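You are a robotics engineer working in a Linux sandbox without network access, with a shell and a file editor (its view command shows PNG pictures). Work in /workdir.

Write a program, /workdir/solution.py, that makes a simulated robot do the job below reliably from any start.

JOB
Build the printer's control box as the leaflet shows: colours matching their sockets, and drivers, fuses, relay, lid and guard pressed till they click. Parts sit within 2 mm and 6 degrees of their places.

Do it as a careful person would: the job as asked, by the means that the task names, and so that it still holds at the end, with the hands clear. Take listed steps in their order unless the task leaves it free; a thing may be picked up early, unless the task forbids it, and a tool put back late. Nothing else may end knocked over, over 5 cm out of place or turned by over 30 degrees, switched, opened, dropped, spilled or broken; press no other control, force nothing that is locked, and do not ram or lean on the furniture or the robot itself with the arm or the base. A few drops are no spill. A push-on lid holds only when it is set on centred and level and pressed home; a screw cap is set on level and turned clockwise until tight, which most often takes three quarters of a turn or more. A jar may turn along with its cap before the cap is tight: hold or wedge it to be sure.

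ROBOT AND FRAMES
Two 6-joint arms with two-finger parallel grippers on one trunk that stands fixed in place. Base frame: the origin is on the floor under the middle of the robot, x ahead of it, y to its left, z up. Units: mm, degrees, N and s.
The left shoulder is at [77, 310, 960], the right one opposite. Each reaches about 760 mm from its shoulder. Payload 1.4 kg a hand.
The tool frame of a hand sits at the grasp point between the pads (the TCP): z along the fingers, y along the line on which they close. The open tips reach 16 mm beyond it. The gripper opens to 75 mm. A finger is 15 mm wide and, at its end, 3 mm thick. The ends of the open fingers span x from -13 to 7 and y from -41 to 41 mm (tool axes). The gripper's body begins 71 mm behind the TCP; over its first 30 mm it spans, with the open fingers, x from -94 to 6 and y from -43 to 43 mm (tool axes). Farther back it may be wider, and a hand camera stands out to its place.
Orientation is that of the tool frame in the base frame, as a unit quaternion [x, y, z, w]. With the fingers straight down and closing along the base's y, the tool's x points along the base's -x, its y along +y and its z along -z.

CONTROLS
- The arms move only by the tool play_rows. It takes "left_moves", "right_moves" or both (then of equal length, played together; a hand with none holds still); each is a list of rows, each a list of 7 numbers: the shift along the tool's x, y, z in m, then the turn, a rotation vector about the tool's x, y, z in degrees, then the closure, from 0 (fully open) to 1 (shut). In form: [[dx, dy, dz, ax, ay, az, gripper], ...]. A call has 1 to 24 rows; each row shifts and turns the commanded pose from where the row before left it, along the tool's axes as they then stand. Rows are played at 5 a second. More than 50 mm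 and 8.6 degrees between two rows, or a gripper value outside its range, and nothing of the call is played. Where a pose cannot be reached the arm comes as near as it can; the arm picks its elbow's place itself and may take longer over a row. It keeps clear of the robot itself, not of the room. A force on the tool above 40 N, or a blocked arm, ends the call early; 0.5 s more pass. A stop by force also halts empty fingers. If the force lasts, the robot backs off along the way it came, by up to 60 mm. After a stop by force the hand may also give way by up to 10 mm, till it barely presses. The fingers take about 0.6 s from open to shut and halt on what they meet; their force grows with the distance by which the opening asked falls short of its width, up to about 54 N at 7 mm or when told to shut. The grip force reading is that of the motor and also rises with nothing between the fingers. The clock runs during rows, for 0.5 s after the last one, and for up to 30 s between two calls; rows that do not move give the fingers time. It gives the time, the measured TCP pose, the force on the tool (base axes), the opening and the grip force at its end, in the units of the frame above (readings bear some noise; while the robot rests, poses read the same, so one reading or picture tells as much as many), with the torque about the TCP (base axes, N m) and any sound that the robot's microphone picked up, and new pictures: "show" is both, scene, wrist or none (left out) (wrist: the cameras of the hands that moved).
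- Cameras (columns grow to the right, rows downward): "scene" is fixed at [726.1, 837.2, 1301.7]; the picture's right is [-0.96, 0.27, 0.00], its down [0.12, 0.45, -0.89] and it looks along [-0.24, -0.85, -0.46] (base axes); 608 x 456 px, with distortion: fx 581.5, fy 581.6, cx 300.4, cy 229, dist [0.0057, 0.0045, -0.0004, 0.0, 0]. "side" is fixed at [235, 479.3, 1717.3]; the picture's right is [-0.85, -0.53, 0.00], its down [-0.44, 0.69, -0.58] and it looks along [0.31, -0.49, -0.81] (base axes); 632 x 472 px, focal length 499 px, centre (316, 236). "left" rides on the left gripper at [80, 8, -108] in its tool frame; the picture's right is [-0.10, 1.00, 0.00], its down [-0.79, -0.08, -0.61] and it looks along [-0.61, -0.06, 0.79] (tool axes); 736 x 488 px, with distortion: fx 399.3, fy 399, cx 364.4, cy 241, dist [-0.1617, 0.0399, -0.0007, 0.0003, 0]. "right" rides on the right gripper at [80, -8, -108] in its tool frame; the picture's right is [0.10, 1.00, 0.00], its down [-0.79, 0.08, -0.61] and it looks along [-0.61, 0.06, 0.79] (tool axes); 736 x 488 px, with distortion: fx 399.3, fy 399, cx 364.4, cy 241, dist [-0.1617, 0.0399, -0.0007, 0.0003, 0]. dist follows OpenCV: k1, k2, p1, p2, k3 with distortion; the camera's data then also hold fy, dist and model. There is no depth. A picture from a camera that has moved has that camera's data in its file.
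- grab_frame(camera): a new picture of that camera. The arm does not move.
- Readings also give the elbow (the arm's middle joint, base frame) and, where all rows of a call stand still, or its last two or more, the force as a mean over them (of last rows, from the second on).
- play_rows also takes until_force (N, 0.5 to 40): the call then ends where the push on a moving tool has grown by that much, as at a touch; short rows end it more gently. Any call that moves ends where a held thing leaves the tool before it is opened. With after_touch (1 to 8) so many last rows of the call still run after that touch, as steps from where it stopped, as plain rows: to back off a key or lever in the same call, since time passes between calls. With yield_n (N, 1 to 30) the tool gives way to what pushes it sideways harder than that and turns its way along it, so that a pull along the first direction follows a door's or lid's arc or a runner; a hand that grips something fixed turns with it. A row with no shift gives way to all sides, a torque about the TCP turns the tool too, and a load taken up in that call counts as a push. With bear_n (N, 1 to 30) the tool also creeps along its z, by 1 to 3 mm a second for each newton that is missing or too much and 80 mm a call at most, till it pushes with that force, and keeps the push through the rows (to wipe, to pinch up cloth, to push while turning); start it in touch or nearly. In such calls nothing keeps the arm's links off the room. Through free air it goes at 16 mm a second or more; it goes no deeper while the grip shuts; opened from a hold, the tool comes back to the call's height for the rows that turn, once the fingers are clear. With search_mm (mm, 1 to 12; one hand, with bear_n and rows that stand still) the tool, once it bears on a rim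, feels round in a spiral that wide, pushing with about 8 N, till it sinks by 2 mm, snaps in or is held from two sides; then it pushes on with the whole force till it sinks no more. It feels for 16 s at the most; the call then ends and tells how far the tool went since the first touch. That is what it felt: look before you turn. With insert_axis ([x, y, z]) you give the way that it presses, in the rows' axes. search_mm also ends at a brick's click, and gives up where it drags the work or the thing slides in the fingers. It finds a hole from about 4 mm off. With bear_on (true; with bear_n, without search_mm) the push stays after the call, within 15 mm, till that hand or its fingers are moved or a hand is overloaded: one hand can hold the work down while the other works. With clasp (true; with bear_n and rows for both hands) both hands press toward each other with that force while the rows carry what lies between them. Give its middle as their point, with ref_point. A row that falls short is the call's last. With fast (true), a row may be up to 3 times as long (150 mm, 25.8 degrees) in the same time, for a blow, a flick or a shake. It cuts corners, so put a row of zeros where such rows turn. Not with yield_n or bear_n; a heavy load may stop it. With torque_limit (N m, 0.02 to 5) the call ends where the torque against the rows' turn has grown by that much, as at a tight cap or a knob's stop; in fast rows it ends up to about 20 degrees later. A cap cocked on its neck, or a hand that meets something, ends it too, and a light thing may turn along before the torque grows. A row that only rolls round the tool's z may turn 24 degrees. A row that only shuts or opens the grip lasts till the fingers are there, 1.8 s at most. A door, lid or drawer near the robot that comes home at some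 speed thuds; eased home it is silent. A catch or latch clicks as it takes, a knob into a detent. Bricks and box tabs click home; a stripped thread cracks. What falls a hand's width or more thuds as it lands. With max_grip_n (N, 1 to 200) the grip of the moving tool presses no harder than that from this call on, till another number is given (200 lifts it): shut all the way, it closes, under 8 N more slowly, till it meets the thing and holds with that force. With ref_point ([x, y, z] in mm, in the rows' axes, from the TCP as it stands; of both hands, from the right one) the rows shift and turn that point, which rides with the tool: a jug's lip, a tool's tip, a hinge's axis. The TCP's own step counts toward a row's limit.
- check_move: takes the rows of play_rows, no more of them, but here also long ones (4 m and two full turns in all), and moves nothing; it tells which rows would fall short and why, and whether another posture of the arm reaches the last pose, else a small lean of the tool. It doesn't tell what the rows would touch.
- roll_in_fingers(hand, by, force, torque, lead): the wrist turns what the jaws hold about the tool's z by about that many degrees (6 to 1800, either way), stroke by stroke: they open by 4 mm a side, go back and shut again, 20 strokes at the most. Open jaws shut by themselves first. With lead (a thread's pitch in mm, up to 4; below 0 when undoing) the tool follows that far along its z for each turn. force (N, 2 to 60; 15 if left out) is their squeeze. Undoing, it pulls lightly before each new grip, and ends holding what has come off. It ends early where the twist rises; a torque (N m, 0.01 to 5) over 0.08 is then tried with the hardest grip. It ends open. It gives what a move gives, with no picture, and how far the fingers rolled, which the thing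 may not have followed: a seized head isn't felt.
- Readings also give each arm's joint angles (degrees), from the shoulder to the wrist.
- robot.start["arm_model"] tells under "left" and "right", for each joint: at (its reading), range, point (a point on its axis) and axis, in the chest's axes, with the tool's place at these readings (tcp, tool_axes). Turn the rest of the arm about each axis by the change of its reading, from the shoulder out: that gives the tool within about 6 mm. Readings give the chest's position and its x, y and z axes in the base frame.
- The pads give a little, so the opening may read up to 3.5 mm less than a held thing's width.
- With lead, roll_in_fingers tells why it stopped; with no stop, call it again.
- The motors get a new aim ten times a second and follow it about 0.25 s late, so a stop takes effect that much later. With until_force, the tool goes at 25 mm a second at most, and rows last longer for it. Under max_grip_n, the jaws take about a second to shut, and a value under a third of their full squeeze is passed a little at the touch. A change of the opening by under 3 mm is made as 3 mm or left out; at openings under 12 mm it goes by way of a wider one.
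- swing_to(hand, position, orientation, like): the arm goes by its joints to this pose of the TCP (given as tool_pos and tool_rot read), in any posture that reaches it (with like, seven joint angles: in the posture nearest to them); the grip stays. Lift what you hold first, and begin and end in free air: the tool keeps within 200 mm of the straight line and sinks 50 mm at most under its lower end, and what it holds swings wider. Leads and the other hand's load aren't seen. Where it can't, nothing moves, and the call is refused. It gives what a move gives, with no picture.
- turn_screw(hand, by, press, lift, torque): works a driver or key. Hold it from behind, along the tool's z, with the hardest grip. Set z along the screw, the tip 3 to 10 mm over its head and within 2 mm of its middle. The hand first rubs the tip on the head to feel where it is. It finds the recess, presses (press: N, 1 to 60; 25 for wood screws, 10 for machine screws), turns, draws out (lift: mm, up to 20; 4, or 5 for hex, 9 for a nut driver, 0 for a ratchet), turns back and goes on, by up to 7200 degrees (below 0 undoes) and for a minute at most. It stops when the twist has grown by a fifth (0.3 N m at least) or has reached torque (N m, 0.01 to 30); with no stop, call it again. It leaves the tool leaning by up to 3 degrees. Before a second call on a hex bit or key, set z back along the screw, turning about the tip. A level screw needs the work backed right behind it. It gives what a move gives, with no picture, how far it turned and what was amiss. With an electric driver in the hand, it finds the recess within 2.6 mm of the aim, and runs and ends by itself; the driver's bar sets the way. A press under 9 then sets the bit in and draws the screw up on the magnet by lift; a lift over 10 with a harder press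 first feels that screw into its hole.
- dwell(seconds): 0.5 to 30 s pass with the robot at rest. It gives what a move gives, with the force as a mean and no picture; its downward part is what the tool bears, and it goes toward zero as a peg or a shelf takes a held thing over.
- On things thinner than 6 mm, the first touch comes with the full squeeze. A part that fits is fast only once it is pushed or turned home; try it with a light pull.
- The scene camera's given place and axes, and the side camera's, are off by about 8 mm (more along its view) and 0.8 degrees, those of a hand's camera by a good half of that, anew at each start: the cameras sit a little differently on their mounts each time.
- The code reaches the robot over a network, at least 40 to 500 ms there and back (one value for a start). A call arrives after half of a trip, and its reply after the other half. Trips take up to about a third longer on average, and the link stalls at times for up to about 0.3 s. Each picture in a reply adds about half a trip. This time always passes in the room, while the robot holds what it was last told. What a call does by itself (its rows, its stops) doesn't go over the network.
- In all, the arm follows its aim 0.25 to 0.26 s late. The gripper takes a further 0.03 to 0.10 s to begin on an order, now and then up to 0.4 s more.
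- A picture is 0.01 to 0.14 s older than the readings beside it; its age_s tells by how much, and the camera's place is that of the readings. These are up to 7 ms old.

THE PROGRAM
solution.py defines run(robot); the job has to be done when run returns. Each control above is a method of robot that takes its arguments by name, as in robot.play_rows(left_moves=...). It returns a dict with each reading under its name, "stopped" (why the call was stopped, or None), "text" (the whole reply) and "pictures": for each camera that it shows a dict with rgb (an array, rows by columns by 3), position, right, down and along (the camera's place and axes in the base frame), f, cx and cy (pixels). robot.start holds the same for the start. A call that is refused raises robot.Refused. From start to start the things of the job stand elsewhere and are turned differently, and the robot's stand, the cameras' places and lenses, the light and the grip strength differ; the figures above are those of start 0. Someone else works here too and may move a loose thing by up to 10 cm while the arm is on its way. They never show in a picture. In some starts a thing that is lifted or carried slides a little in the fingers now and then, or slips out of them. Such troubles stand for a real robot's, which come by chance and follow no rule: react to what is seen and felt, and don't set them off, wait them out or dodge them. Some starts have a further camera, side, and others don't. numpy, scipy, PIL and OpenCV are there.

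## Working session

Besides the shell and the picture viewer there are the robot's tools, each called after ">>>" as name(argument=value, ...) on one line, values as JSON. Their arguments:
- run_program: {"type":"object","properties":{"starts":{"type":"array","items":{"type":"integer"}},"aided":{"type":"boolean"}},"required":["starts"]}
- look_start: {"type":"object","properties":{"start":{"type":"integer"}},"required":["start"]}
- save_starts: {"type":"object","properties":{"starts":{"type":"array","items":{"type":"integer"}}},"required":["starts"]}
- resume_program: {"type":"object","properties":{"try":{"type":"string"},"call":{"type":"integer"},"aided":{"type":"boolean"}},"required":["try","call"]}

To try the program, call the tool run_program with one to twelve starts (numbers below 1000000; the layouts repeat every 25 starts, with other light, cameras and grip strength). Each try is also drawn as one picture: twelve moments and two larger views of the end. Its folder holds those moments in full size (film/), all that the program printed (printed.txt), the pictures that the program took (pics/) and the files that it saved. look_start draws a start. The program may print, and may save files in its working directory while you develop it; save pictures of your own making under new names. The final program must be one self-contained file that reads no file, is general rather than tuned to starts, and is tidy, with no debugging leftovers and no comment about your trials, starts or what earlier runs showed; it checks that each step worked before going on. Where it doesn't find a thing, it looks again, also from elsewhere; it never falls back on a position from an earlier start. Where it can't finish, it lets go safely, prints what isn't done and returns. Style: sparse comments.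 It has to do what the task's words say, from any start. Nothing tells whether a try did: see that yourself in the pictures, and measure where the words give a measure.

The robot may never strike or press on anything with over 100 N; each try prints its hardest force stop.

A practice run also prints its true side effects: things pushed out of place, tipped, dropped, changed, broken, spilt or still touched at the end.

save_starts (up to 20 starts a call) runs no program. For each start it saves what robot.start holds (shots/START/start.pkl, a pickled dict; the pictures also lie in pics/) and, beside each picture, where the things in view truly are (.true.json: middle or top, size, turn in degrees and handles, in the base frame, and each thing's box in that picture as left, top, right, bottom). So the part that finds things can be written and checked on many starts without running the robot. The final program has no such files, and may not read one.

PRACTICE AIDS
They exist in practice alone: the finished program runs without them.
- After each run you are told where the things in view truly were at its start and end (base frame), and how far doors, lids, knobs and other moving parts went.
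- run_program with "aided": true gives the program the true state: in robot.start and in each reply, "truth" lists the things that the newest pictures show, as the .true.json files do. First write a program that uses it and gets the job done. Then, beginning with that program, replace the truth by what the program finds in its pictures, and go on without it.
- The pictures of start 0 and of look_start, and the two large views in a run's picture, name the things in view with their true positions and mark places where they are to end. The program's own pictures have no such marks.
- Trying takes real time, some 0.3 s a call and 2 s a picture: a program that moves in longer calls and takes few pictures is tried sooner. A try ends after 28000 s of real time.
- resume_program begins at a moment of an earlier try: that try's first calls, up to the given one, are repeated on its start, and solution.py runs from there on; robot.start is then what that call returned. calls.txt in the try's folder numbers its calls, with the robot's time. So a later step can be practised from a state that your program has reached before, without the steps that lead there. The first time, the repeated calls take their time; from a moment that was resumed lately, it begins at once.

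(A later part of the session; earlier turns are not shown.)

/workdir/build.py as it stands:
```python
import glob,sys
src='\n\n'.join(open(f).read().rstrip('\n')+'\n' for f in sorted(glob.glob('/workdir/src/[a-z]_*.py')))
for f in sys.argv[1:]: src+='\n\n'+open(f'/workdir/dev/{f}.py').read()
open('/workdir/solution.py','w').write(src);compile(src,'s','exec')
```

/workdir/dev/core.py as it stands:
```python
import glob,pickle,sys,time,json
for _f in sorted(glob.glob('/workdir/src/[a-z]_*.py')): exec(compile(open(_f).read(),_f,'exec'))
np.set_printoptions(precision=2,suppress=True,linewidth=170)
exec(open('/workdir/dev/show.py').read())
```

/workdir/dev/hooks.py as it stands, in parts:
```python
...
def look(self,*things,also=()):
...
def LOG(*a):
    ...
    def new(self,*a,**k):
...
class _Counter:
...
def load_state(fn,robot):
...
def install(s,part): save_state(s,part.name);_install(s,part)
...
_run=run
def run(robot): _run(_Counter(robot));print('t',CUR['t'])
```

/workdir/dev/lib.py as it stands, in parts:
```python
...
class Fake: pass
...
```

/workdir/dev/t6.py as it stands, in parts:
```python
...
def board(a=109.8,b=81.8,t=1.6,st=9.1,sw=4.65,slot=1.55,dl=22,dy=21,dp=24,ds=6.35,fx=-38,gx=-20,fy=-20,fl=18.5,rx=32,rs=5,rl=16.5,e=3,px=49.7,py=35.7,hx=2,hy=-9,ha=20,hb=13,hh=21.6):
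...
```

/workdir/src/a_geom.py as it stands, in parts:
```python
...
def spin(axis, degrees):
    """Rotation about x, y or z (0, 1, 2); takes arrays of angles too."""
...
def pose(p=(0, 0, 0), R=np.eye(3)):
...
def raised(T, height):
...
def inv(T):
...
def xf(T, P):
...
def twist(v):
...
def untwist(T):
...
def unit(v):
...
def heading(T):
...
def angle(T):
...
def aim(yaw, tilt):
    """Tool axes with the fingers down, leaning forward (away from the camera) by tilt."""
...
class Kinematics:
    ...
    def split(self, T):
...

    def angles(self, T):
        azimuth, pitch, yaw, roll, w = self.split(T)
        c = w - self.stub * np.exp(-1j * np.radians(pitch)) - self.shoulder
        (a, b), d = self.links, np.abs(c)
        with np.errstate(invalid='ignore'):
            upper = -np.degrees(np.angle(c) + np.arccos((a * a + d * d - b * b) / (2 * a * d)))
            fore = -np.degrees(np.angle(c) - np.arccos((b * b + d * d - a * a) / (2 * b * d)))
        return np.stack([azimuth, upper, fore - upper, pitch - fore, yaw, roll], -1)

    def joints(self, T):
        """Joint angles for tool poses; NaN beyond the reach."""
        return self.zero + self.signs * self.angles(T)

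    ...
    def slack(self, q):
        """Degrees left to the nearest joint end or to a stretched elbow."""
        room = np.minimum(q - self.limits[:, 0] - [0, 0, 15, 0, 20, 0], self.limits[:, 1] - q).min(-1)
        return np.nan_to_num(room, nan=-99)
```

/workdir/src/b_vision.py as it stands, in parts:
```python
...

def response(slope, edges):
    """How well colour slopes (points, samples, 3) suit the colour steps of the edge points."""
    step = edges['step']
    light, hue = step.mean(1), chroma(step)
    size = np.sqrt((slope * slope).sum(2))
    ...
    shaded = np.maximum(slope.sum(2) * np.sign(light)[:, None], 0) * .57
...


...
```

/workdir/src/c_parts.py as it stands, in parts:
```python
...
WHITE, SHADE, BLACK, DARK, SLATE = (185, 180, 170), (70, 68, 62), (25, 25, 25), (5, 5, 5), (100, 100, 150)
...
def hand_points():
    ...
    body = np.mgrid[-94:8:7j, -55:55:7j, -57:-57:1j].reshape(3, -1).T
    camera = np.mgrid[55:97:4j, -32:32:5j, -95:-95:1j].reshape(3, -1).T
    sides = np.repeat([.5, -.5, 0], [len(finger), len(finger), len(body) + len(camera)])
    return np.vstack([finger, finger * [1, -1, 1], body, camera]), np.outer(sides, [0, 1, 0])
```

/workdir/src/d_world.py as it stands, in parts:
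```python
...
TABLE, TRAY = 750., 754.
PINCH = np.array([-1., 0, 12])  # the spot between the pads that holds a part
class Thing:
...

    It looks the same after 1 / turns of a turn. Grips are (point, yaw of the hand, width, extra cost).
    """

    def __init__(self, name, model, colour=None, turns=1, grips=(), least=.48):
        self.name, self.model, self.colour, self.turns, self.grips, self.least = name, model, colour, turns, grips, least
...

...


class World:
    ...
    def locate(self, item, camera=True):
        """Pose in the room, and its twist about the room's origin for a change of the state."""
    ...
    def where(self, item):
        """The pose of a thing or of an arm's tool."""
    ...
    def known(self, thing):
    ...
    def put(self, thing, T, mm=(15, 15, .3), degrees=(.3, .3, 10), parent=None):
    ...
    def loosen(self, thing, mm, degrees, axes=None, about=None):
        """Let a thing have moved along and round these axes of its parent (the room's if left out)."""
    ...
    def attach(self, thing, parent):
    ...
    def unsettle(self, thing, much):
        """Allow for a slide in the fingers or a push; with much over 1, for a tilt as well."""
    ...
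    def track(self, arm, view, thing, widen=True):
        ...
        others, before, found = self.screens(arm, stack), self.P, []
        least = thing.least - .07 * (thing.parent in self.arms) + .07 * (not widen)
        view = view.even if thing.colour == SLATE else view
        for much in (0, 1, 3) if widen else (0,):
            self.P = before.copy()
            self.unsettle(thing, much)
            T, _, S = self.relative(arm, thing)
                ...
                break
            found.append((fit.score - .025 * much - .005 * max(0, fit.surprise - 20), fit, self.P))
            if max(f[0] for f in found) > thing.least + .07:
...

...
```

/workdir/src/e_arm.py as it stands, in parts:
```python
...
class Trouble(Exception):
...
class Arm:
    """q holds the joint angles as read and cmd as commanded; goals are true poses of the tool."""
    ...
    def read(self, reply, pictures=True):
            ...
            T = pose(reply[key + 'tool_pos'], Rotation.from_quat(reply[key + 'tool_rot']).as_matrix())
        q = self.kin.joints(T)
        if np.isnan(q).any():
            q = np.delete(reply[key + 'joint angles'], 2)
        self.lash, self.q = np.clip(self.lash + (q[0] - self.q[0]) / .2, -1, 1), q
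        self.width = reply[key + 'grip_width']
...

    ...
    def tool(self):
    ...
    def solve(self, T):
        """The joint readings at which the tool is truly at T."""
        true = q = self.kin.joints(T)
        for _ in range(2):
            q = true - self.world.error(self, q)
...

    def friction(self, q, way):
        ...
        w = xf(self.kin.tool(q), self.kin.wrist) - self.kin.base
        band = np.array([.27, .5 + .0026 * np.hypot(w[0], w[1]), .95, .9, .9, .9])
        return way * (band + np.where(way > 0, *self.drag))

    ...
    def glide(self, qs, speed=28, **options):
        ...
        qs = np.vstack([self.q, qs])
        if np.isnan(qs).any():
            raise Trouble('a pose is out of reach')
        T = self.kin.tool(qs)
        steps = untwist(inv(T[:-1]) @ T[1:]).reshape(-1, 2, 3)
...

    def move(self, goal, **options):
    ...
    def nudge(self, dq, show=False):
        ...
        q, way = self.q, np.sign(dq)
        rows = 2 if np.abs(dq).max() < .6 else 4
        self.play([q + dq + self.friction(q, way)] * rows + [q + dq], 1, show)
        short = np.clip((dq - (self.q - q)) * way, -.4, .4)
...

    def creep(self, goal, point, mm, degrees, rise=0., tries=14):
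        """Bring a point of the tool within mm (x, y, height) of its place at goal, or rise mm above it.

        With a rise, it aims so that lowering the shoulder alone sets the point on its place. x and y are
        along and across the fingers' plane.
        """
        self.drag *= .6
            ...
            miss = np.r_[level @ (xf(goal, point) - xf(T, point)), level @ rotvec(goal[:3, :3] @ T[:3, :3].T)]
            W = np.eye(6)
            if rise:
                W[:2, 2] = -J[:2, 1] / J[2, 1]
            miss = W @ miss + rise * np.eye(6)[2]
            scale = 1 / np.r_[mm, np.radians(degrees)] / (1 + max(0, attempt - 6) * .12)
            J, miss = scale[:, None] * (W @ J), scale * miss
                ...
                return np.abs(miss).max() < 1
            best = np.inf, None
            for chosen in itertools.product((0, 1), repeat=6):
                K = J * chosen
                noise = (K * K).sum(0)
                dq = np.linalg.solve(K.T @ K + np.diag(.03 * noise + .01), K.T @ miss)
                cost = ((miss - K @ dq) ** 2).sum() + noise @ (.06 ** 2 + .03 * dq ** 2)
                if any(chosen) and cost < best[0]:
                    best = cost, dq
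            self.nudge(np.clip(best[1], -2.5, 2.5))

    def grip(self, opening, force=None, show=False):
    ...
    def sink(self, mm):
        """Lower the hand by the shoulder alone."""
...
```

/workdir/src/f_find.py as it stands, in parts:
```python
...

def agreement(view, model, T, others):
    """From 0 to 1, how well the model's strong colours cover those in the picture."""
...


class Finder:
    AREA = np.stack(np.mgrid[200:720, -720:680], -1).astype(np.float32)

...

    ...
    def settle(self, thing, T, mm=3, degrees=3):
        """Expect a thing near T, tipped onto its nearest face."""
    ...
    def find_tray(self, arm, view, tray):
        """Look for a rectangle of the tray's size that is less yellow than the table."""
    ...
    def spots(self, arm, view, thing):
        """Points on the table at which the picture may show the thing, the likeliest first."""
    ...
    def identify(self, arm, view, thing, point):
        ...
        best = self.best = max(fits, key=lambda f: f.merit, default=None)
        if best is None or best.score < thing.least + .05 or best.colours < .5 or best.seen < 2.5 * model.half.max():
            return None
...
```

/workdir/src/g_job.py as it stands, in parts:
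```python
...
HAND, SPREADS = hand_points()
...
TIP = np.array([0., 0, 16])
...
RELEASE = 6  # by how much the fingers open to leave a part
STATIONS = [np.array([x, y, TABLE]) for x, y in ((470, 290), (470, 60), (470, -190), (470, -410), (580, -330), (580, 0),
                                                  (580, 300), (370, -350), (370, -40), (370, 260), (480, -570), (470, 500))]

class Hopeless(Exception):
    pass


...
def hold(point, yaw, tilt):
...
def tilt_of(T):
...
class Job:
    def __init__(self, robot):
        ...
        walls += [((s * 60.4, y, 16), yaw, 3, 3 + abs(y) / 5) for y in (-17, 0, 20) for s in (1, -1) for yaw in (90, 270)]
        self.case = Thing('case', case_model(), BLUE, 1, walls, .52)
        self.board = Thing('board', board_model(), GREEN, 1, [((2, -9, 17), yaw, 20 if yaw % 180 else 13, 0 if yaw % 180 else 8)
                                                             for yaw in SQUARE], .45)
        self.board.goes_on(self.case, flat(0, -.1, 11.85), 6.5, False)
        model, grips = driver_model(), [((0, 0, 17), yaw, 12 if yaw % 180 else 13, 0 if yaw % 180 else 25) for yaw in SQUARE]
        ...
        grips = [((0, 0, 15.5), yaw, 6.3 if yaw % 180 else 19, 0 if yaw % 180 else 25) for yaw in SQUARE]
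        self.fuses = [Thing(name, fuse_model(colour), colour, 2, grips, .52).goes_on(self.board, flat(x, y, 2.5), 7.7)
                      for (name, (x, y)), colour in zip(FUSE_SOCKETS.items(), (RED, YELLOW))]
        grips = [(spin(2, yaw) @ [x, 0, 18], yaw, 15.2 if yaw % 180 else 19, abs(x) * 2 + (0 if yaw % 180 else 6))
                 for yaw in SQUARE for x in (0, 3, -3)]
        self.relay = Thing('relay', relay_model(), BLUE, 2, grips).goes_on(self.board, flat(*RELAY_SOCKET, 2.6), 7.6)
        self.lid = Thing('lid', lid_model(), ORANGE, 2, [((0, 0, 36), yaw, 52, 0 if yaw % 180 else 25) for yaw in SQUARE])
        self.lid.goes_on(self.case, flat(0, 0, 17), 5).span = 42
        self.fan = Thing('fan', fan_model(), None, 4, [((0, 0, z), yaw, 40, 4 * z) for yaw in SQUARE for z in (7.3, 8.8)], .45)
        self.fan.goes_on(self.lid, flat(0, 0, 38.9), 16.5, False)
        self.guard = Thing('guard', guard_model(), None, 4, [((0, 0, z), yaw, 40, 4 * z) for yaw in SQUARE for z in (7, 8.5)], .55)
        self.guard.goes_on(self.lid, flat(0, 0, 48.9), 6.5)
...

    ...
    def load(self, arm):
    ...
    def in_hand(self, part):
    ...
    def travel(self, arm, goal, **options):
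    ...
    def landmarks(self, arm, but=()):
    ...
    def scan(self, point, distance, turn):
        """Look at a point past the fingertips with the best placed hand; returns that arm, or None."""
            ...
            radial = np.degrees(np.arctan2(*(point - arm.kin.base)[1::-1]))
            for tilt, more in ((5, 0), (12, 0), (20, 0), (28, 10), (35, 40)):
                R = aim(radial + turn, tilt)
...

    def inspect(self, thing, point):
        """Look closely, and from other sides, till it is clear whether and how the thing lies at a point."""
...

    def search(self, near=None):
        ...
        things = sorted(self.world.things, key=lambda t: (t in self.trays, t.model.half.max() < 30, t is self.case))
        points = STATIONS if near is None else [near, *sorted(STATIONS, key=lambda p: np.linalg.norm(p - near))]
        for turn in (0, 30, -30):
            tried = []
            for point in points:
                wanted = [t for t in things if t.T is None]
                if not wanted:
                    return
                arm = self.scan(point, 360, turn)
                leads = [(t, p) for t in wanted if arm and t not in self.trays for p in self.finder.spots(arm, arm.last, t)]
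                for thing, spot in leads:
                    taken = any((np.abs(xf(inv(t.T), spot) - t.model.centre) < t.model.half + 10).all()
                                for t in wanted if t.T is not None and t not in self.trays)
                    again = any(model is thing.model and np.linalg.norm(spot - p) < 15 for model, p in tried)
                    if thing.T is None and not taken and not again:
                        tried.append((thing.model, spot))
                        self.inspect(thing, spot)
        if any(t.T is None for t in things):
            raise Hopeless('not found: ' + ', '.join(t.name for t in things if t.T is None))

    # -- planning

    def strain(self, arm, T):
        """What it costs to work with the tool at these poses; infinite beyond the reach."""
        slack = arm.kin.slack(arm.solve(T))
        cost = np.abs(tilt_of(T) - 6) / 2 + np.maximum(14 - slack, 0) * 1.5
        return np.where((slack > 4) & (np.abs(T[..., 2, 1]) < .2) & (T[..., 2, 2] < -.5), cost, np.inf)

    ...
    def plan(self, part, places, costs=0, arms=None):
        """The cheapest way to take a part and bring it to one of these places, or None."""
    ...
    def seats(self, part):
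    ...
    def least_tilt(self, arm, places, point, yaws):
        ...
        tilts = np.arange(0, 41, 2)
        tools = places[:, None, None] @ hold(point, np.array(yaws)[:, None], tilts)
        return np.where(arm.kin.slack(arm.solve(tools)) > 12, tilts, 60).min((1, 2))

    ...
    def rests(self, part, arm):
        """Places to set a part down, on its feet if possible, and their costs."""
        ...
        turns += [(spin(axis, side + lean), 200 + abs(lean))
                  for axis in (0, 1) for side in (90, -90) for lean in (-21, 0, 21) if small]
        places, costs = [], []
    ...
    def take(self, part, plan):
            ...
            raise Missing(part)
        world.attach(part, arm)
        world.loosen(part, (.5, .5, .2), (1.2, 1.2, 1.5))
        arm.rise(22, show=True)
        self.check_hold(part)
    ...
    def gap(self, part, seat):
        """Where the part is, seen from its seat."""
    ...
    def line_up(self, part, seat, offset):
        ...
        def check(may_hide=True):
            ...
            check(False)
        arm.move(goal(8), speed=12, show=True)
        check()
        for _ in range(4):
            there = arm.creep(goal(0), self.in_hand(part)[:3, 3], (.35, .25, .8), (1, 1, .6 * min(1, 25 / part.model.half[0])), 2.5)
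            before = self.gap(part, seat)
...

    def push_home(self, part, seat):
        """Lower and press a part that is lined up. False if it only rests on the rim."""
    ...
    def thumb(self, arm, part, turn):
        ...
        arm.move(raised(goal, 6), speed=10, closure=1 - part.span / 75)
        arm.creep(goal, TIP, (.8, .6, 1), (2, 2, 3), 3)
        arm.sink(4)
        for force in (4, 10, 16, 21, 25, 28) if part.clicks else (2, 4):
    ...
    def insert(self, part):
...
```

```bash
cd /workdir; python dev/t24.py 017; cat dev/t25.py; grep -c . runs/017_start14/log.txt; grep -n "driver 2" -A0 runs/017_start14/log.txt | head -3; awk '/PLAN driver 2/,/HOME driver 2/' runs/017_start14/log.txt | cut -c1-170
```

```text
188 uncommanded [(-0.01, 0.06), (0.01, 0.06), (-0.02, 0.17), (0.02, 0.17), (0.01, 0.07), (0.02, 0.06)]
J0 +1                 | n 11 -0.10±0.07 | n  7 -0.25±0.06 |                 |                  drag 0.07
J0 -1                 |                 | n  4 -0.22±0.16 |                 |                  drag 0.01
J1 +1 n  4 -0.01±0.12 | n 10  0.13±0.20 | n  8  0.03±0.24 | n 12  0.02±0.23 | n  5  0.03±0.30  drag -0.01
J1 -1 n 11 -0.05±0.05 | n 17 -0.10±0.06 | n 24 -0.24±0.09 |                 |                  drag 0.19
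J2 +1 n  3  0.02±0.19 | n  9 -0.03±0.23 | n  6 -0.21±0.15 | n  5  0.19±0.52 |                  drag -0.00
J2 -1                 | n 13  0.09±0.31 | n 19 -0.10±0.23 | n 10 -0.24±0.29 |                  drag 0.08
J3 +1 n  4  0.07±0.16 | n  9  0.21±0.24 | n 11  0.17±0.31 | n  6 -0.26±0.17 |                  drag -0.03
J3 -1 n  6  0.05±0.03 | n  5  0.03±0.10 | n 18  0.00±0.24 | n 25 -0.01±0.31 | n  3  0.00±0.10  drag 0.01
J4 +1 n  7  0.05±0.11 | n 22 -0.02±0.11 | n 14 -0.02±0.14 | n  4 -0.17±0.13 |                  drag 0.03
J4 -1 n  5  0.07±0.05 | n 26 -0.00±0.11 | n  8 -0.04±0.13 | n  6  0.08±0.17 |                  drag -0.02
J5 +1 n  5 -0.01±0.08 | n 21 -0.02±0.10 | n 17 -0.07±0.13 | n  5 -0.13±0.09 |                  drag 0.07
J5 -1 n 13 -0.01±0.11 | n 34 -0.04±0.07 | n 19 -0.03±0.14 | n  6  0.03±0.15 |                  drag 0.07
[[ 0.25  0.26  0.32  0.32  0.33  0.35  0.39  0.4   0.4   0.46  0.46  0.5   0.5   0.5   0.53  0.57  0.57  0.66  0.72  1.01  1.06  1.11]
 [ 0.63  0.42  0.15  0.73  0.16  0.22  0.71  0.42  0.16  0.27  0.65  0.12  0.72  0.36  0.81  0.86  0.57  0.68  0.99  1.05  1.38  0.58]
 [ 0.3   0.09 -0.15  0.04  0.01  0.2  -0.15 -0.01  0.18  0.   -0.09 -0.01 -0.09 -0.03 -0.1   0.   -0.12 -0.03 -0.05  0.14  0.06  0.  ]
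 [ 3.    2.    6.    2.    1.    2.    1.    1.    2.    1.    1.    1.    1.    1.    1.    1.    1.    1.    1.    1.    1.    1.  ]]
exec(open('/workdir/dev/lib.py').read())
run=sys.argv[1];n=int(sys.argv[2]);name=sys.argv[3];cnt=int(sys.argv[4]);L=looks(run);N=allp(f'/workdir/runs/{run}/nudges.pkl')
j,a,v=job_at(run,n,L);w=j.world;d=next(t for t in w.things if t.name==name)
i=int(np.argmin([np.abs(x[1]-a.q).max() for x in N]));print(i,j.gap(d,d.seat)[:3,3],a.q)
for nm,q,dq,got,drag,f,k in N[i:i+cnt]:
    a.q=q+got;print(k,j.gap(d,d.seat)[:3,3],dq,got,f)
273
10:  56.2   ident driver 2 [382. 251. 765.] lead 39 0.57 c0.76 n208 s0 yaw -84 up [-0.  0.  1.] cpu 5.0
11:  65.9   look005 l board NO 0.51,s1 n889; driver 1 NO 0.52,s1 n224; driver 2 NO 0.58,s1 n222
--
 470.1 PLAN driver 2 left w 12 tilt 6 6 [  8.  29. 115.  30.  92.  17.] [42. 52. 70. 52. 94. 39.] to [382. -22. 764.] yaw -97 up 1.00 cpu 0.0
 475.3   look061 l driver 2 0.64,s0 n183
 478.4   look062 l driver 2 0.70,s0 n180
 481.6   look063 l driver 2 0.76,s0 n185
 486.3   creep True 3
 490.8   look064 l driver 2 0.77,s1 n103
 490.8  took driver 2 11.1 [ 0.12  0.64  0.12 -0.04 -0.29 -0.26]
 495.7   look065 l driver 2 0.62,s0 n123
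 495.7       + board 0.57,s0 n630
 498.8   look066 l driver 2 0.59,s0 n111
 498.8       + board 0.54,s1 n655
 512.7   creep True 10
 513.4   look067 l driver 2 0.57,s0/0.58,s0/0.58,s0 n109
 513.4       + board 0.51,s5/0.52,s1/0.52,s0 n655
 525.7   creep True 8
 526.5   look068 l driver 2 0.57,s0/0.58,s0/0.56,s0 n110
 526.5       + board 0.50,s2/0.50,s0/0.50,s0 n653
 526.5  lined driver 2 (0, 0) [ 0.72  0.73  9.65 -1.04  0.15 -0.16]
 529.7   sink [-0.39  0.21  6.56] [-2.06  1.74  0.84]
 531.3   press 3 5.70 [-0.79 -0.21] [-2.63  1.81  3.24]
 532.8   press 7 4.77 [-1.22 -0.39] [-0.94  0.7   6.41]
 534.4   press 11 3.64 [-1.38 -0.45] [-1.3   0.98 11.48]
 536.0   press 15 2.19 [-1.57 -0.6 ] [ 0.19 -0.91 15.48]
 537.5    >> ['heard: snap']
 537.5   press 18 -0.80 [-1.7  -0.73] [ 0.17 -0.42 19.53]
 543.4   look069 l board 0.56,s0 n650; driver 2 0.58,s0/0.58,s0/0.60,s1 n181
 543.4 HOME driver 2 [ 0.08 -0.1  -0.04 -0.01 -0.07  0.04]
```

```bash
cd /workdir; python - <<'E'
import re
def sub(fn,a,b):
    s=open(fn).read();assert s.count(a)==1,(fn,a,s.count(a));open(fn,'w').write(s.replace(a,b))
A='src/a_geom.py'
sub(A,"""        (a, b), d = self.links, np.abs(c)
        with np.errstate(invalid='ignore'):
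            upper = -np.degrees(np.angle(c) + np.arccos((a * a + d * d - b * b) / (2 * a * d)))
            fore = -np.degrees(np.angle(c) - np.arccos((b * b + d * d - a * a) / (2 * b * d)))
""","""        a, b = self.links
        d = np.clip(np.abs(c), abs(a - b) + 1, abs(a + b * np.exp(1j * np.radians(straightest))))
        upper = -np.degrees(np.angle(c) + np.arccos((a * a + d * d - b * b) / (2 * a * d)))
        fore = -np.degrees(np.angle(c) - np.arccos((b * b + d * d - a * a) / (2 * b * d)))
""")
sub(A,"    def angles(self, T):","    def angles(self, T, straightest=1):")
sub(A,'''    def joints(self, T):
        """Joint angles for tool poses; NaN beyond the reach."""
        return self.zero + self.signs * self.angles(T)''','''    def joints(self, T, straightest=1):
        """Joint angles for tool poses; a pose that needs a straighter elbow is drawn toward the shoulder."""
        return self.zero + self.signs * self.angles(T, straightest)''')
sub(A,'''        """Degrees left to the nearest joint end or to a stretched elbow."""
        room = np.minimum(q - self.limits[:, 0] - [0, 0, 15, 0, 20, 0], self.limits[:, 1] - q).min(-1)
        return np.nan_to_num(room, nan=-99)''','''        """About how many degrees are left to a joint's end, to a stretched elbow or to the trunk."""
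        ends = np.minimum(q - self.limits[:, 0] - [0, 0, 22, 0, 20, 0], self.limits[:, 1] - q - [0, 0, 16, 0, 0, 0])
        ahead = xf(self.tool(q), [(0, 0, 0), (80, 0, -108)])[..., 0] - self.base[0] - [185, 98]
        return np.minimum(ends.min(-1), ahead.min(-1) / 2)''')
C='src/c_parts.py'
sub(C,"    camera = np.mgrid[55:97:4j, -32:32:5j, -95:-95:1j].reshape(3, -1).T\n","    camera = np.mgrid[-17:17:3j, -26:26:5j, -17:17:2j].reshape(3, -1).T @ spin(1, 37.6) + [80, 0, -108]\n")
E_='src/e_arm.py'
sub(E_,"""        q = self.kin.joints(T)
        if np.isnan(q).any():
            q = np.delete(reply[key + 'joint angles'], 2)
""","""        q = self.kin.joints(T)
""")
sub(E_,"""            if np.isnan(q).any():
                raise Trouble('a pose is out of reach')
            step""","""            step""")
sub(E_,"""        if np.isnan(qs).any():
            raise Trouble('a pose is out of reach')
""","")
sub(E_,'''        """The joint readings at which the tool is truly at T."""
        true = q = self.kin.joints(T)
''','''        """The joint readings at which the tool is truly at T, or as near to it as the arm reaches."""
        true = q = self.kin.joints(T, 16)
''')
sub(E_,"""        band = np.array([.27, .5 + .0026 * np.hypot(w[0], w[1]), .95, .9, .9, .9])
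""","""        band = np.array([.4, .55 - .2 * way[1] + .0026 * np.hypot(w[0], w[1]), .95, .9, .9, .9])
""")
sub(E_,"""        rows = 2 if np.abs(dq).max() < .6 else 4
""","""        rows = 2 if np.abs(dq).max() < .6 else 4
""")
sub(E_,"""        With a rise, it aims so that lowering the shoulder alone sets the point on its place. x and y are
        along and across the fingers' plane.
""","""        With a rise, it aims so that lowering the shoulder alone sets the point on its place, and it ends
        if the point gets there by itself. x and y are along and across the fingers' plane.
""")
sub(E_,"""            W = np.eye(6)
            if rise:
""","""            W = np.eye(6)
            if rise:
                if miss[2] > -.7:
                    return False
""")
sub(E_,"""                dq = np.linalg.solve(K.T @ K + np.diag(.03 * noise + .01), K.T @ miss)
                cost = ((miss - K @ dq) ** 2).sum() + noise @ (.06 ** 2 + .03 * dq ** 2)
""","""                dq = np.linalg.solve(K.T @ K + np.diag(caution * noise + .01), K.T @ miss)
                cost = ((miss - K @ dq) ** 2).sum() + noise @ (.06 ** 2 + caution * dq ** 2)
""")
sub(E_,"""            best = np.inf, None
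""","""            best, caution = (np.inf, None), .004 if attempt < 6 else .02
""")
sub(E_,"""            self.nudge(np.clip(best[1], -2.5, 2.5))
""","""            self.nudge(best[1] * min(1, 2.5 / np.abs(best[1]).max()))
""")
E
cat > dev/t28.py <<'E'
# Monte Carlo of creep with a stick-slip model
exec(open('/workdir/dev/lib.py').read())
r=Fake();r.start=pickle.load(open('shots/12/start.pkl','rb'));j=Job(r);a=j.left;rng=np.random.default_rng(0)
sig=np.array([.1,.22,.25,.26,.12,.1]);un=np.array([.04,.04,.12,.12,.05,.05])
def nudge(self,dq,show=False):
    got=dq+np.where(dq!=0,sig,un)*rng.normal(size=6)*np.minimum(1,.5+np.abs(dq)*2.5)
    got=np.where(got*dq<0,0,got);self.q=self.q+got;self.n+=1
Arm.nudge=nudge
for mm,deg,rise,h0 in [((.5,.35,2.5),(1,1,.6),5,7),((.5,.35,1.5),(1,1,.6),4,7),((.5,.35,2.5),(.7,.7,.3),5,7),((1,.7,.7),(1,1.5,1.5),0,3)]:
  res=[]
  for k in range(100):
    goal=hold((385,-22,775),-7,6);a.q=a.solve(raised(goal,h0))+rng.normal(size=6)*[.2,.25,.4,.5,.4,.4];a.n=0;p=np.array([0,0,28.])
    ok=a.creep(goal,p,mm,deg,rise);T=a.tool();h=(xf(T,p)-xf(goal,p))[2];res.append((ok,a.n,h<.7,angle(inv(T)@goal)))
  print(mm,deg,rise,np.mean(res,0))
E
python dev/t28.py; python -c "
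exec(open('/workdir/dev/lib.py').read())
P=HAND[-30:];print(P[[0,1,20,21]])"; grep -h -A12 '"relay"' shots/3/pics/*side.true.json shots/3/pics/*scene.true.json | head -40 | tr -d ' \n'
```

```text
(0.5, 0.35, 2.5) (1, 1, 0.6) 5 [0.98 3.92 0.02 0.51]
(0.5, 0.35, 1.5) (1, 1, 0.6) 4 [0.91 3.69 0.09 0.48]
(0.5, 0.35, 2.5) (0.7, 0.7, 0.3) 5 [0.96 3.85 0.04 0.41]
(1, 0.7, 0.7) (1, 1.5, 1.5) 0 [1.   2.89 1.   0.4 ]
[[  76.9   -26.   -131.84]
 [  56.16  -26.   -104.9 ]
 [ 103.84  -26.   -111.1 ]
 [  83.1   -26.    -84.16]]
{"time_s":0.0,"things":[{"name":"controllercase","centre":[398.0,9.0,761.0],"size":[124.0,96.0,22.0],"yaw":15.0,"tilt":0,"foot_top_z":[750.0,772.0],"box":[302,250,364,314]},{"name":"mainboard","centre":[431.0,188.0,765.0],"size":[110.0,82.0,22.0],"yaw":-92.0,"tilt":0,"foot_top_z":[754.0,776.0],"box":[391,299,471,355]},{"name":"casefan","centre":[376.0,-298.0,759.0],"size":[40.0,40.0,10.0],"yaw":-92.0,"tilt":0,"foot_top_z":[754.0,764.0],"box":[172,221,201,243]},{"name":"stepperdriver","centre":[402.0,329.0,765.0],"size":[15.0,20.0,22.0],"yaw":-92.0,"tilt":0,"foot_top_z":[754.0,776.0],"box":[519,327,532,345]},{"name":"stepperdriver","centre":[400.0,287.0,765.0],"size":[15.0,20.0,22.0],"yaw":-92.0,"tilt":0,"foot_top_z":[754.0,776.0],"box":[492,318,504,336]},{"name":"stepperdriver","centre":[467.0,327.0,765.0],"size":[15.0,20.0,22.0],"yaw":-92.0,"tilt":0,"foot_top_z":[754.0,776.0],"box":[512,358,526,378]},{"name":"stepperdriver","centre":[465.0,285.0,765.0],"size":[15.0,20.0,22.0],"yaw":-92.0,"tilt":0,"foot_top_z":[754.0,776.0],"box":[483,349,497,368]},{"name":"bladefuse","centre":[404.0,377.0,764.0],"size":[6.0,19.0,20.0],"yaw":-92.0,"tilt":2,"foot_top_z":[754.0,774.0],"box":[555,337,562,352]},{"name":"bladefuse","centre":[469.0,374.0,764.0],"size":[6.0,19.0,20.0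],"yaw":-92.0,"tilt":2,"foot_top_z":[754.0,774.0],"box":[549,370,557,386]},{"name":"relay","centre":[481.0,-391.0,762.0],"size":[16.0,19.0,22.0],"yaw":153.0,"tilt":90,"foot_top_z":[754.0,769.0],"box":[104,247,120,262]},{"name":"caselid","centre":[426.0,-184.0,781.0],"size":[124.0,96.0,55.0],"yaw":-92.0,"tilt":0,"foot_top_z":[754.0,809.0],"box":[182,230,270,292]},{"name":"fanguard","centre":[478.0,-287.0,758.0],"size":[40.0,40.0,9.0],"yaw":19.0,"tilt":0,"foot_top_z":[754.0,763.0],"box":[149,259,177,279]},{"name":"boardtray","centre":[429.0,266.0,755.0],"size":[330.0,200.0,10.0],"yaw":-92.0,"tilt":0,"foot_top_z":[750.0,760.0],"box":[362,269,597,433]},{"name":"brassinsert","centre":[580.0,340.0,772.0],"moves":"slides","axis":[0.0,0.0,-1.0],"now":0.0,"shut_open":[0.0,3.0],"box":[517,429,525,437]},{"name":"lidtray","centre":[418.0,-262.0,754.0],"size":[330.0,200.0,9.0],"yaw":-92.0,"tilt":0,"foot_top_z":[750.0,759.0],"box":[86,199,295,319]},{"name":"sensorblock","centre":[580.0,340.0,761.0],"size":[40.0,40.0,22.0],"yaw":-82.0,"tilt":0,"foot_top_z":[750.0,772.0],"box":[502,419,536,458]}]}--{"time_s":0.0,"things":[{"name":"controllercase","centre":[398.0,9.0,761.0],"size":[124.0,96.0,22.0],"yaw":15.0,"tilt":0,"foot_top_z":[750.0,772.0],"box":[289,245,354,282]},{"name":"mainboard","centre":[431.0,188.0,765.0],"size":[110.0,82.0,22.0],"yaw":-92.0,"tilt":0,"foot_top_z":[754.0,776.0],"box":[235,286,300,327]},{"name":"casefan","centre":[376.0,-298.0,759.0],"size":[40.0,40.0,10.0],"yaw":-92.0,"tilt":0,"foot_top_z":[754.0,764.0],"box":[368,203,388,216]},{"name":"stepperdriver","centre":[402.0,329.0,765.0],"size":[15.0,20.0,22.0],"yaw":-92.0,"tilt":0,"foot_top_z":[754.0,776.0],"box":[237,340,253,358]},{"name":"stepperdriver","centre":[400.0,287.0,765.0],"size":[15.0,20.0,22.0],"yaw":-92.0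,"tilt":0,"foot_top_z":[754.0,776.0],"box":[250,326,265,343]},{"name":"stepperdriver","centre":[467.0,327.0,765.0],"size":[15.0,20.0,22.0],"yaw":-92.0,"tilt":0,"foot_top_z":[754.0,776.0],"box":[205,329,220,346]},{"name":"stepperdriver","centre":[465.0,285.0,765.0],"size":[15.0,20.0,22.0],"yaw":-92.0,"tilt":0,"foot_top_z":[754.0,776.0],"box":[219,316,233,332]},{"name":"bladefuse","centre":[404.0,377.0,764.0],"size":[6.0,19.0,20.0],"yaw":-92.0,"tilt":2,"foot_top_z":[754.0,774.0],"box":[223,358,235,369]},{"name":"bladefuse","centre":[469.0,374.0,764.0],"size":[6.0,19.0,20.0],"yaw":-92.0,"tilt":2,"foot_top_z":[754.0,774.0],"box":[189,346,202,357]},{"name":"relay","centre":[481.0,-391.0,762.0],"size":[16.0,19.0,22.0],"yaw":153.0,"tilt":90,"foot_top_z":[754.0,769.0],"box":[347,183,356,192]},{"name":"caselid","centre":[426.0,-184.0,781.0],"size":[124.0,96.0,55.0],"yaw":-92.0,"tilt":0,"foot_top_z":[754.0,809.0],"box":[313,201,372,240]},{"name":"fanguard","centre":[478.0,-287.0,758.0],"size":[40.0,40.0,9.0],"yaw":19.0,"tilt":0,"foot_top_z":[754.0,763.0],"box":[330,198,347,206]},{"name":"boardtray","centre":[429.0,266.0,755.0],"size":[330.0,200.0,10.0],"yaw":-92.0,"tilt":0,"foot_top_z":[750.0,760.0],"box":[145,271,337,406]},{"name":"brassinsert","centre":[580.0,340.0,772.0],"moves":"slides","axis":[0.0,0.0,-1.0],"now":0.0,"shut_open":[0.0,3.0],"box":[151,317,155,322]},{"name":"lidtray","centre":[418.0,-262.0,754.0],"size":[330.0,200.0,9.0],"yaw":-92.0,"tilt":0,"foot_top_z":[750.0,759.0],"box":[291,182,416,252]},{"name":"sensorblock","centre":[580.0,340.0,761.0],"size":[40.0,40.0,22.0],"yaw":-82.0,"tilt":0,"foot_top_z":[750.0,772.0],"box":[138,313,169,338]}]}
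```

```bash
cd /workdir; cat > dev/ed.py <<'E'
import glob
def sub(k,a,b,n=1):
    fn=glob.glob('/workdir/src/%s_*.py'%k)[0] if len(k)==1 else k
    s=open(fn).read();assert s.count(a)==n,(fn,a,s.count(a));open(fn,'w').write(s.replace(a,b))
def cut(k,a,b):
    fn=glob.glob('/workdir/src/%s_*.py'%k)[0];s=open(fn).read();i=s.index(a);j=s.index(b,i) if b else len(s);return s[i:j]
def rep(k,a,b,new): sub(k,cut(k,a,b),new)
E
python - <<'E'
exec(open('/workdir/dev/ed.py').read())
ag=cut('f','def agreement','class Finder');sub('f',ag,'')
sub('b','def response(',ag+'def response(')
rep('d',"        least = thing.least - .07","        view = view.even","        least = (.48 if thing.colour in (None, SLATE) else .4) + .07 * (not widen)\n")
rep('d',"            found.append((fit.score","        self.P = before\n        if not found","""            off_colour = fit.score < .6 and agreement(view, model, fit.T, others) < .55
            found.append((fit.score - .025 * much - .005 * max(0, fit.surprise - 20) - .18 * off_colour, fit, self.P))
            if found[-1][0] > .58 or much and found[0][0] > max(found[-1][0], least + .05):
                break
""")
sub('d',"grips=(), least=.48):","grips=(), least=.53):")
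sub('d',"extra cost).\n","extra cost).\n    least is the score that a fit needs when the thing is searched for.\n")
sub('f',"best.score < thing.least + .05","best.score < thing.least")
G='g'
sub(G,"BLUE, 1, walls, .52)","BLUE, 1, walls, .5)")
sub(G,"for yaw in SQUARE], .45)\n        self.board.goes","for yaw in SQUARE], .48)\n        self.board.goes")
sub(G,"colour, 2, grips, .52)","colour, 2, grips, .61)")
sub(G,"for z in (7.3, 8.8)], .45)","for z in (7.3, 8.8)], .5)")
sub(G,"for z in (7, 8.5)], .55)","for z in (7, 8.5)], .6)")
rep(G,"        grips = [(spin(2, yaw) @ [x, 0, 18]","        self.relay =","""        grips = [(spin(2, yaw) @ [x, 0, z], yaw, 15.2 if yaw % 180 else 19, abs(x) * 2 + 18 - z + (0 if yaw % 180 else 6))
                 for yaw in SQUARE for x in (0, 3, -3) for z in (18, 14.5)]
""")
rep(G,"STATIONS =","class Hopeless","""STATIONS = [np.array([x, y, TABLE]) for x, ys in ((440, (280, 30, -230, -450)), (570, (-480, -220, 40, 300)),
                                                  (360, (280, 0, -300)), (450, (500, -600))) for y in ys]


""")
rep(G,"            for tilt, more in ((5, 0)","    def inspect","""            for tilt, more in ((5, 0), (-5, 0), (12, 0), (-15, 0), (20, 0), (28, 10), (35, 40)):
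                R = aim(radial + turn, tilt)
                goal = pose(point - R @ (arm.mount[:3, 3] + (distance + more) * unit(np.array([-.4, 0, 1]))), R)
                if arm.kin.slack(arm.solve(goal)) > 2:
                    self.travel(arm, goal, show=True, closure=arm.closure * bool(self.load(arm)))
                    arm.look(also=self.landmarks(arm))
                    return arm
        return None

""")
rep(G,"        points = STATIONS if near","        if any(t.T is None for t in things)","""        for turn in (0, 30, -30):
            points = STATIONS[:] if near is None else [near, *sorted(STATIONS, key=lambda p: np.linalg.norm(p - near))]
            tried = []
            while points and (wanted := [t for t in things if t.T is None]):
                point = points.pop(0)
                arm = self.scan(point, 360, turn)
                if arm is None:
                    continue
                for tray in [t for t in wanted if t in self.trays][:1]:
                    if self.finder.find_tray(arm, arm.last, tray) and abs(tray.T[0, 3] - 20 - point[0]) > 20:
                        points.insert(0, tray.T[:3, 3] - [20, 0, 0])
                leads = [(t, p) for t in wanted if t not in self.trays for p in self.finder.spots(arm, arm.last, t)]
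                for thing, spot in leads:
                    taken = any((np.abs(xf(inv(t.T), spot) - t.model.centre) < t.model.half + 10).all()
                                for t in wanted if t.T is not None and t not in self.trays)
                    again = any(model is thing.model and np.linalg.norm(spot - p) < 15 for model, p in tried)
                    unlikely = not turn and thing not in (self.case, self.relay) and (spot[:2] > (640, 530)).any()
                    if thing.T is None and not (taken or again or unlikely):
                        tried.append((thing.model, spot))
                        self.inspect(thing, spot)
""")
sub(G,"""        slack = arm.kin.slack(arm.solve(T))
        cost = np.abs(tilt_of(T) - 6) / 2 + np.maximum(14 - slack, 0) * 1.5
        return np.where((slack > 4)""","""        q = arm.solve(T)
        slack = arm.kin.slack(q)
        cost = np.abs(tilt_of(T) - 6) / 2 + np.maximum(14 - slack, 0) * 1.5 + np.maximum(55 - q[..., 2], 0) * .7
        return np.where((slack > 3)""")
sub(G,"""        tools = places[:, None, None] @ hold(point, np.array(yaws)[:, None], tilts)
        return np.where(arm.kin.slack(arm.solve(tools)) > 12, tilts, 60).min((1, 2))""","""        q = arm.solve(places[:, None, None] @ hold(point, np.array(yaws)[:, None], tilts))
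        return np.where((arm.kin.slack(q) > 10) & (q[..., 2] > 45), tilts, 60).min((1, 2))""")
sub(G,"for lean in (-21, 0, 21) if small]","for lean in np.arange(-30, 31, 10) if small]")
sub(G,"""        world.attach(part, arm)
        world.loosen(part, (.5, .5, .2), (1.2, 1.2, 1.5))
""","""        # The pads centre the part and set it square to themselves.
        off = untwist(pose(-PINCH) @ inv(arm.tool()) @ world.where(part) @ plan.grasp @ pose(PINCH)) * [1, 0, 1, 0, 1, 0]
        held = arm.tool() @ pose(PINCH) @ twist(off) @ pose(-PINCH) @ inv(plan.grasp)
        world.put(part, inv(world.locate(arm)[0]) @ held, .35, .7, arm)
        world.unsettle(part, .3)
""")
rep(G,"            there = arm.creep(goal(0)","    def push_home","""            there = arm.creep(goal(0), self.in_hand(part)[:3, 3], (.5, .35, 2.5), (.8, .8, min(.6, 15 / part.model.half[0])), 5)
            before = self.gap(part, seat)
            check()
            if before[2, 3] < touch + 1 or there and np.abs((before - self.gap(part, seat))[:2, 3]).max() < .35:
                break

""")
sub(G,"        arm.move(goal(8), speed=12, show=True)\n        check()","        arm.move(goal(7.5), speed=12, show=True)\n        check()")
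sub(G,"        arm.creep(goal, TIP, (.8, .6, 1), (2, 2, 3), 3)\n        arm.sink(4)","        arm.creep(goal, TIP, (.8, .6, 2), (2, 2, 3), 4)\n        arm.sink(xf(arm.tool(), TIP)[2] - top[2] + 1)")
E
ls runs/017_start14/state*; tail -5 runs/017_start14/calls.txt | cut -c1-150; grep -n "Missing(part.base)" src/g_job.py
```

```text
runs/017_start14/state_002_board.pkl
runs/017_start14/state_107_driver1.pkl
runs/017_start14/state_138_driver2.pkl
runs/017_start14/state_177_driver3.pkl
runs/017_start14/state_249_driver4.pkl
runs/017_start14/state_325_redfuse.pkl
runs/017_start14/state_398_yellowfuse.pkl
runs/017_start14/state_426_relay.pkl
424 968.8 s play_rows
425 970.2 s play_rows
426 973.4 s play_rows
427 980.8 s play_rows
428 982.0 s play_rows
351:                raise Missing(part.base)
```

```bash
cd /workdir; python - <<'E'
exec(open('/workdir/dev/ed.py').read())
sub('g',"""            before = self.gap(part, seat)
            check()
            if before[2, 3] < touch + 1 or there and""","""            before = self.gap(part, seat)
            if before[2, 3] < touch + 1:
                break
            check()
            if there and""")
s=open('dev/hooks.py').read()
s=s.replace("def run(robot): _run(_Counter(robot));print('t',CUR['t'])\n","""def run(robot):
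    if not RESUME: _run(_Counter(robot));print('t',CUR['t']);return
    robot=_Counter(robot);robot.n=int(RESUME.split('state_')[1][:3]);job=refresh(load_state(RESUME,robot))
    def build():
        while job.todo: job.install(job.todo[0]);job.todo.pop(0)
    job.build=build;globals()['Job']=lambda r:job
    if 'before' in globals(): before(job)
    _run(robot);print('t',CUR['t'])
def refresh(job):
    r=types.SimpleNamespace(start=pickle.load(open('/workdir/shots/0/start.pkl','rb')));new=Job(r)
    for a,b in zip(job.world.things,new.world.things):
        for k,v in vars(b).items():
            if k not in('T','parent','slot','base','plan'): setattr(a,k,v)
    for k,v in vars(new).items():
        if k not in vars(job): setattr(job,k,v)
    for a in job.arms:
        a.shapes={}
        for k,v in vars(new.left).items():
            if k not in vars(a): setattr(a,k,v)
    return job
RESUME=None
""")
s=s.replace("job.build=build;globals()['Job']=lambda r:job","job.build=build;cls=Job;cls.__init__=lambda *a:None;cls.__new__=lambda *a:job")
open('dev/hooks.py','w').write(s)
s=open('build.py').read()
s=s.replace("for f in sys.argv[1:]: src+='\\n\\n'+open(f'/workdir/dev/{f}.py').read()","for f in sys.argv[1:]: src+='\\n\\n'+(f'RESUME=\"/workdir/{f}\"\\n' if f.endswith('.pkl') else open(f'/workdir/dev/{f}.py').read())")
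open('build.py','w').write(s)
E
cat > dev/t29.py <<'E'
exec(open('/workdir/dev/lib.py').read());_e=err
exec(open('/workdir/dev/hooks.py').read());LOG=print;CUR['dt']=0
job=refresh(load_state(sys.argv[1],None));w=job.world
for t in w.things: print(t.name,w.where(t)[:3,3].round(),round(heading(w.where(t))),w.where(t)[2,:3].round(1)) if w.known(t) and t.parent is None else 0
p=job.relay
for k in range(4):
    if job.plan(p,job.seats(p)): break
    pl=job.plan(p,*job.rests(p,job.right),[job.right])
    if not pl: break
    job.finder.settle(p,pl.place)
for p in (job.lid,job.fan,job.guard):
    pl=job.plan(p,job.seats(p));w.put(p,p.seat,.1,.1,p.base)
E
python dev/t29.py runs/017_start14/state_426_relay.pkl
```

```text
case [361. -29. 749.] -97 [0. 0. 1.]
relay [ 542. -528.  772.] 178 [-0.  0. -1.]
lid [ 428. -238.  754.] 20 [-0.  0.  1.]
fan [ 379. -445.  754.] 78 [-0. -0.  1.]
guard [ 389. -353.  754.] 33 [-0.  0.  1.]
tray [412. 230. 750.] 96 [-0.  0.  1.]
tray [ 407. -333.  750.] 91 [0. 0. 1.]
PLAN relay None 2 cpu 0.1
PLAN relay right w 15.2 tilt 33 -27 [-28.  50.  85.  12.  77. -17.] [-9. 50. 92. 61. 79. 19.] to [ 350. -309.  774.] yaw -120 up -0.50 cpu 0.4
PLAN relay None 2 cpu 0.0
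PLAN relay right w 15.2 tilt 36 -39 [  9.   9. 156. -17. 109.  34.] [ 70.  63.  69.  42. 126. -96.] to [368. 116. 756.] yaw 75 up 0.97 cpu 0.8
PLAN relay left w 15.2 tilt 6 6 [ 29.  35. 104.  35.  92.  18.] [49. 51. 73. 51. 95. 46.] to [336. -58. 764.] yaw 83 up 1.00 cpu 0.1
PLAN lid right w 52 tilt 6 6 [  6.  33. 103.  41.  94.  77.] [40. 39. 89. 45. 93. 47.] to [361. -29. 766.] yaw 83 up 1.00 cpu 0.0
PLAN fan right w 40.0 tilt 6 6 [-20.  31. 113.  34.  82. -97.] [ 45.  38.  88.  47.  85. -38.] to [360. -29. 805.] yaw 83 up 1.00 cpu 0.0
PLAN guard right w 40.0 tilt 6 6 [ -7.  31. 114.  28.  84. -39.] [ 45.  38.  87.  49.  85. -38.] to [360. -29. 815.] yaw 83 up 1.00 cpu 0.0
```

```bash
cd /workdir; python build.py show hooks runs/017_start14/state_426_relay.pkl
```

```text
(no output)
```

>>> resume_program(try="017_start14", call=426)

```text
start 14: the program crashed; ended at 973 s after 0 calls; force stops 0; side effects: none; picture: runs/021_start14/film.png
truly, at the start (base frame, mm): controller case middle [418.0, -34.0, 761.0], turned 155.0 degrees; main board middle [425.0, 158.0, 765.0], turned -83.0 degrees; case fan middle [388.0, -439.0, 759.0], turned -101.0 degrees; stepper driver middle [374.0, 293.0, 765.0], turned -83.0 degrees; stepper driver middle [379.0, 251.0, 765.0], turned -83.0 degrees; stepper driver middle [438.0, 300.0, 765.0], turned -83.0 degrees; stepper driver middle [443.0, 259.0, 765.0], turned -83.0 degrees; blade fuse middle [368.0, 340.0, 764.0], turned -83.0 degrees; blade fuse middle [433.0, 348.0, 764.0], turned -83.0 degrees; relay middle [550.0, -520.0, 761.0], turned -97.0 degrees; case lid middle [435.0, -232.0, 781.0], turned -159.0 degrees; fan guard middle [396.0, -348.0, 758.0], turned 124.0 degrees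; board tray middle [411.0, 235.0, 755.0], turned -83.0 degrees; lid tray middle [415.0, -327.0, 754.0], turned -88.0 degrees; brass insert middle [580.0, 290.0, 772.0], slid to 0.0 (shut 0.0, open 3.0); sensor block middle [580.0, 290.0, 761.0], turned -82.0 degrees
truly, at the end (base frame, mm): controller case middle [363.0, -24.0, 761.0], turned -96.0 degrees; main board middle [363.0, -24.0, 772.0], turned -96.0 degrees; case fan middle [388.0, -439.0, 759.0], turned -101.0 degrees; stepper driver middle [380.0, -62.0, 776.0], turned -96.0 degrees; stepper driver middle [385.0, -14.0, 776.0], turned -96.0 degrees; stepper driver middle [382.0, -38.0, 776.0], turned -97.0 degrees; stepper driver middle [387.0, 10.0, 776.0], turned -96.0 degrees; blade fuse middle [347.0, 16.0, 774.0], turned -95.0 degrees; blade fuse middle [345.0, -2.0, 774.0], turned -96.0 degrees; relay middle [550.0, -520.0, 761.0], turned -97.0 degrees; case lid middle [435.0, -232.0, 781.0], turned -159.0 degrees; fan guard middle [396.0, -348.0, 758.0], turned 124.0 degrees; board tray middle [411.0, 233.0, 755.0], turned -83.0 degrees; lid tray middle [415.0, -327.0, 754.0], turned -88.0 degrees; red lead middle [433.0, -570.0, 752.0]; green lead middle [433.0, -638.0, 752.0]
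truly, parts that move: brass insert slides from 0 (shut) to 3 (open) mm: 0 at the start, 0 to 0 on the way, 0 at the end; test fan turns from 0 (shut) to 360 (open) degrees: 0 at the start, 0 to 0 on the way, 0 at the end
Traceback (most recent call last):
  File "solution.py", line 1874, in run
    _run(robot);print('t',CUR['t'])
    ~~~~^^^^^^^
  File "solution.py", line 1714, in run
    step()
    ~~~~^^
  File "solution.py", line 1871, in build
    while job.todo: job.install(job.todo[0]);job.todo.pop(0)
                    ~~~~~~~~~~~^^^^^^^^^^^^^
  File "solution.py", line 1861, in install
    def install(s,part): save_state(s,part.name);_install(s,part)
                         ~~~~~~~~~~^^^^^^^^^^^^^
  File "solution.py", line 1847, in save_state
    with open('state_%03d_%s.pkl'%(job.robot.n,tag.replace(' ','')),'wb') as fh: P(fh).dump(job)
                                                                                 ~~~~~~~~~~^^^^^
AttributeError: Can't get local object 'run.<locals>.build'
```

```bash
cd /workdir; python - <<'E'
exec(open('/workdir/dev/ed.py').read())
sub('dev/hooks.py',"    def build():\n","    def build(job):\n")
sub('dev/hooks.py',"job.build=build;cls=Job;cls.__init__=lambda *a:None;cls.__new__=lambda *a:job","cls=Job;cls.build=build;cls.__init__=lambda *a:None;cls.__new__=lambda *a:job")
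E
python build.py show hooks runs/017_start14/state_426_relay.pkl
```

```text
(no output)
```

>>> resume_program(try="017_start14", call=426)

```text
start 14: the program ran to its end; ended at 1532 s after 164 calls; force stops 0; side effects: none; picture: runs/022_start14/film.png
truly, at the start (base frame, mm): controller case middle [418.0, -34.0, 761.0], turned 155.0 degrees; main board middle [425.0, 158.0, 765.0], turned -83.0 degrees; case fan middle [388.0, -439.0, 759.0], turned -101.0 degrees; stepper driver middle [374.0, 293.0, 765.0], turned -83.0 degrees; stepper driver middle [379.0, 251.0, 765.0], turned -83.0 degrees; stepper driver middle [438.0, 300.0, 765.0], turned -83.0 degrees; stepper driver middle [443.0, 259.0, 765.0], turned -83.0 degrees; blade fuse middle [368.0, 340.0, 764.0], turned -83.0 degrees; blade fuse middle [433.0, 348.0, 764.0], turned -83.0 degrees; relay middle [550.0, -520.0, 761.0], turned -97.0 degrees; case lid middle [435.0, -232.0, 781.0], turned -159.0 degrees; fan guard middle [396.0, -348.0, 758.0], turned 124.0 degrees; board tray middle [411.0, 235.0, 755.0], turned -83.0 degrees; lid tray middle [415.0, -327.0, 754.0], turned -88.0 degrees; brass insert middle [580.0, 290.0, 772.0], slid to 0.0 (shut 0.0, open 3.0); sensor block middle [580.0, 290.0, 761.0], turned -82.0 degrees
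truly, at the end (base frame, mm): controller case middle [363.0, -24.0, 761.0], turned -96.0 degrees; main board middle [363.0, -24.0, 772.0], turned -97.0 degrees; case fan middle [388.0, -439.0, 759.0], turned -101.0 degrees; stepper driver middle [380.0, -62.0, 776.0], turned -97.0 degrees; stepper driver middle [385.0, -15.0, 776.0], turned -96.0 degrees; stepper driver middle [388.0, 9.0, 776.0], turned -97.0 degrees; blade fuse middle [347.0, 16.0, 774.0], turned -96.0 degrees; blade fuse middle [345.0, -2.0, 774.0], turned -96.0 degrees; relay middle [339.0, -54.0, 776.0], turned 84.0 degrees; case lid middle [362.0, 125.0, 784.0], turned -104.0 degrees; fan guard middle [396.0, -348.0, 758.0], turned 124.0 degrees; lid tray middle [415.0, -327.0, 754.0], turned -88.0 degrees; board tray middle [411.0, 233.0, 755.0], turned -83.0 degrees; red lead middle [433.0, -570.0, 752.0]; green lead middle [433.0, -638.0, 752.0]; red plug middle [524.0, -553.0, 755.0], turned 1.0 degrees
truly, parts that move: brass insert slides from 0 (shut) to 3 (open) mm: 0 at the start, 0 to 0 on the way, 0 at the end
Again with the lid: the case is not where it was.
Stopped: not found: case.
Not done: lid, fan, guard
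t 1531.6
```

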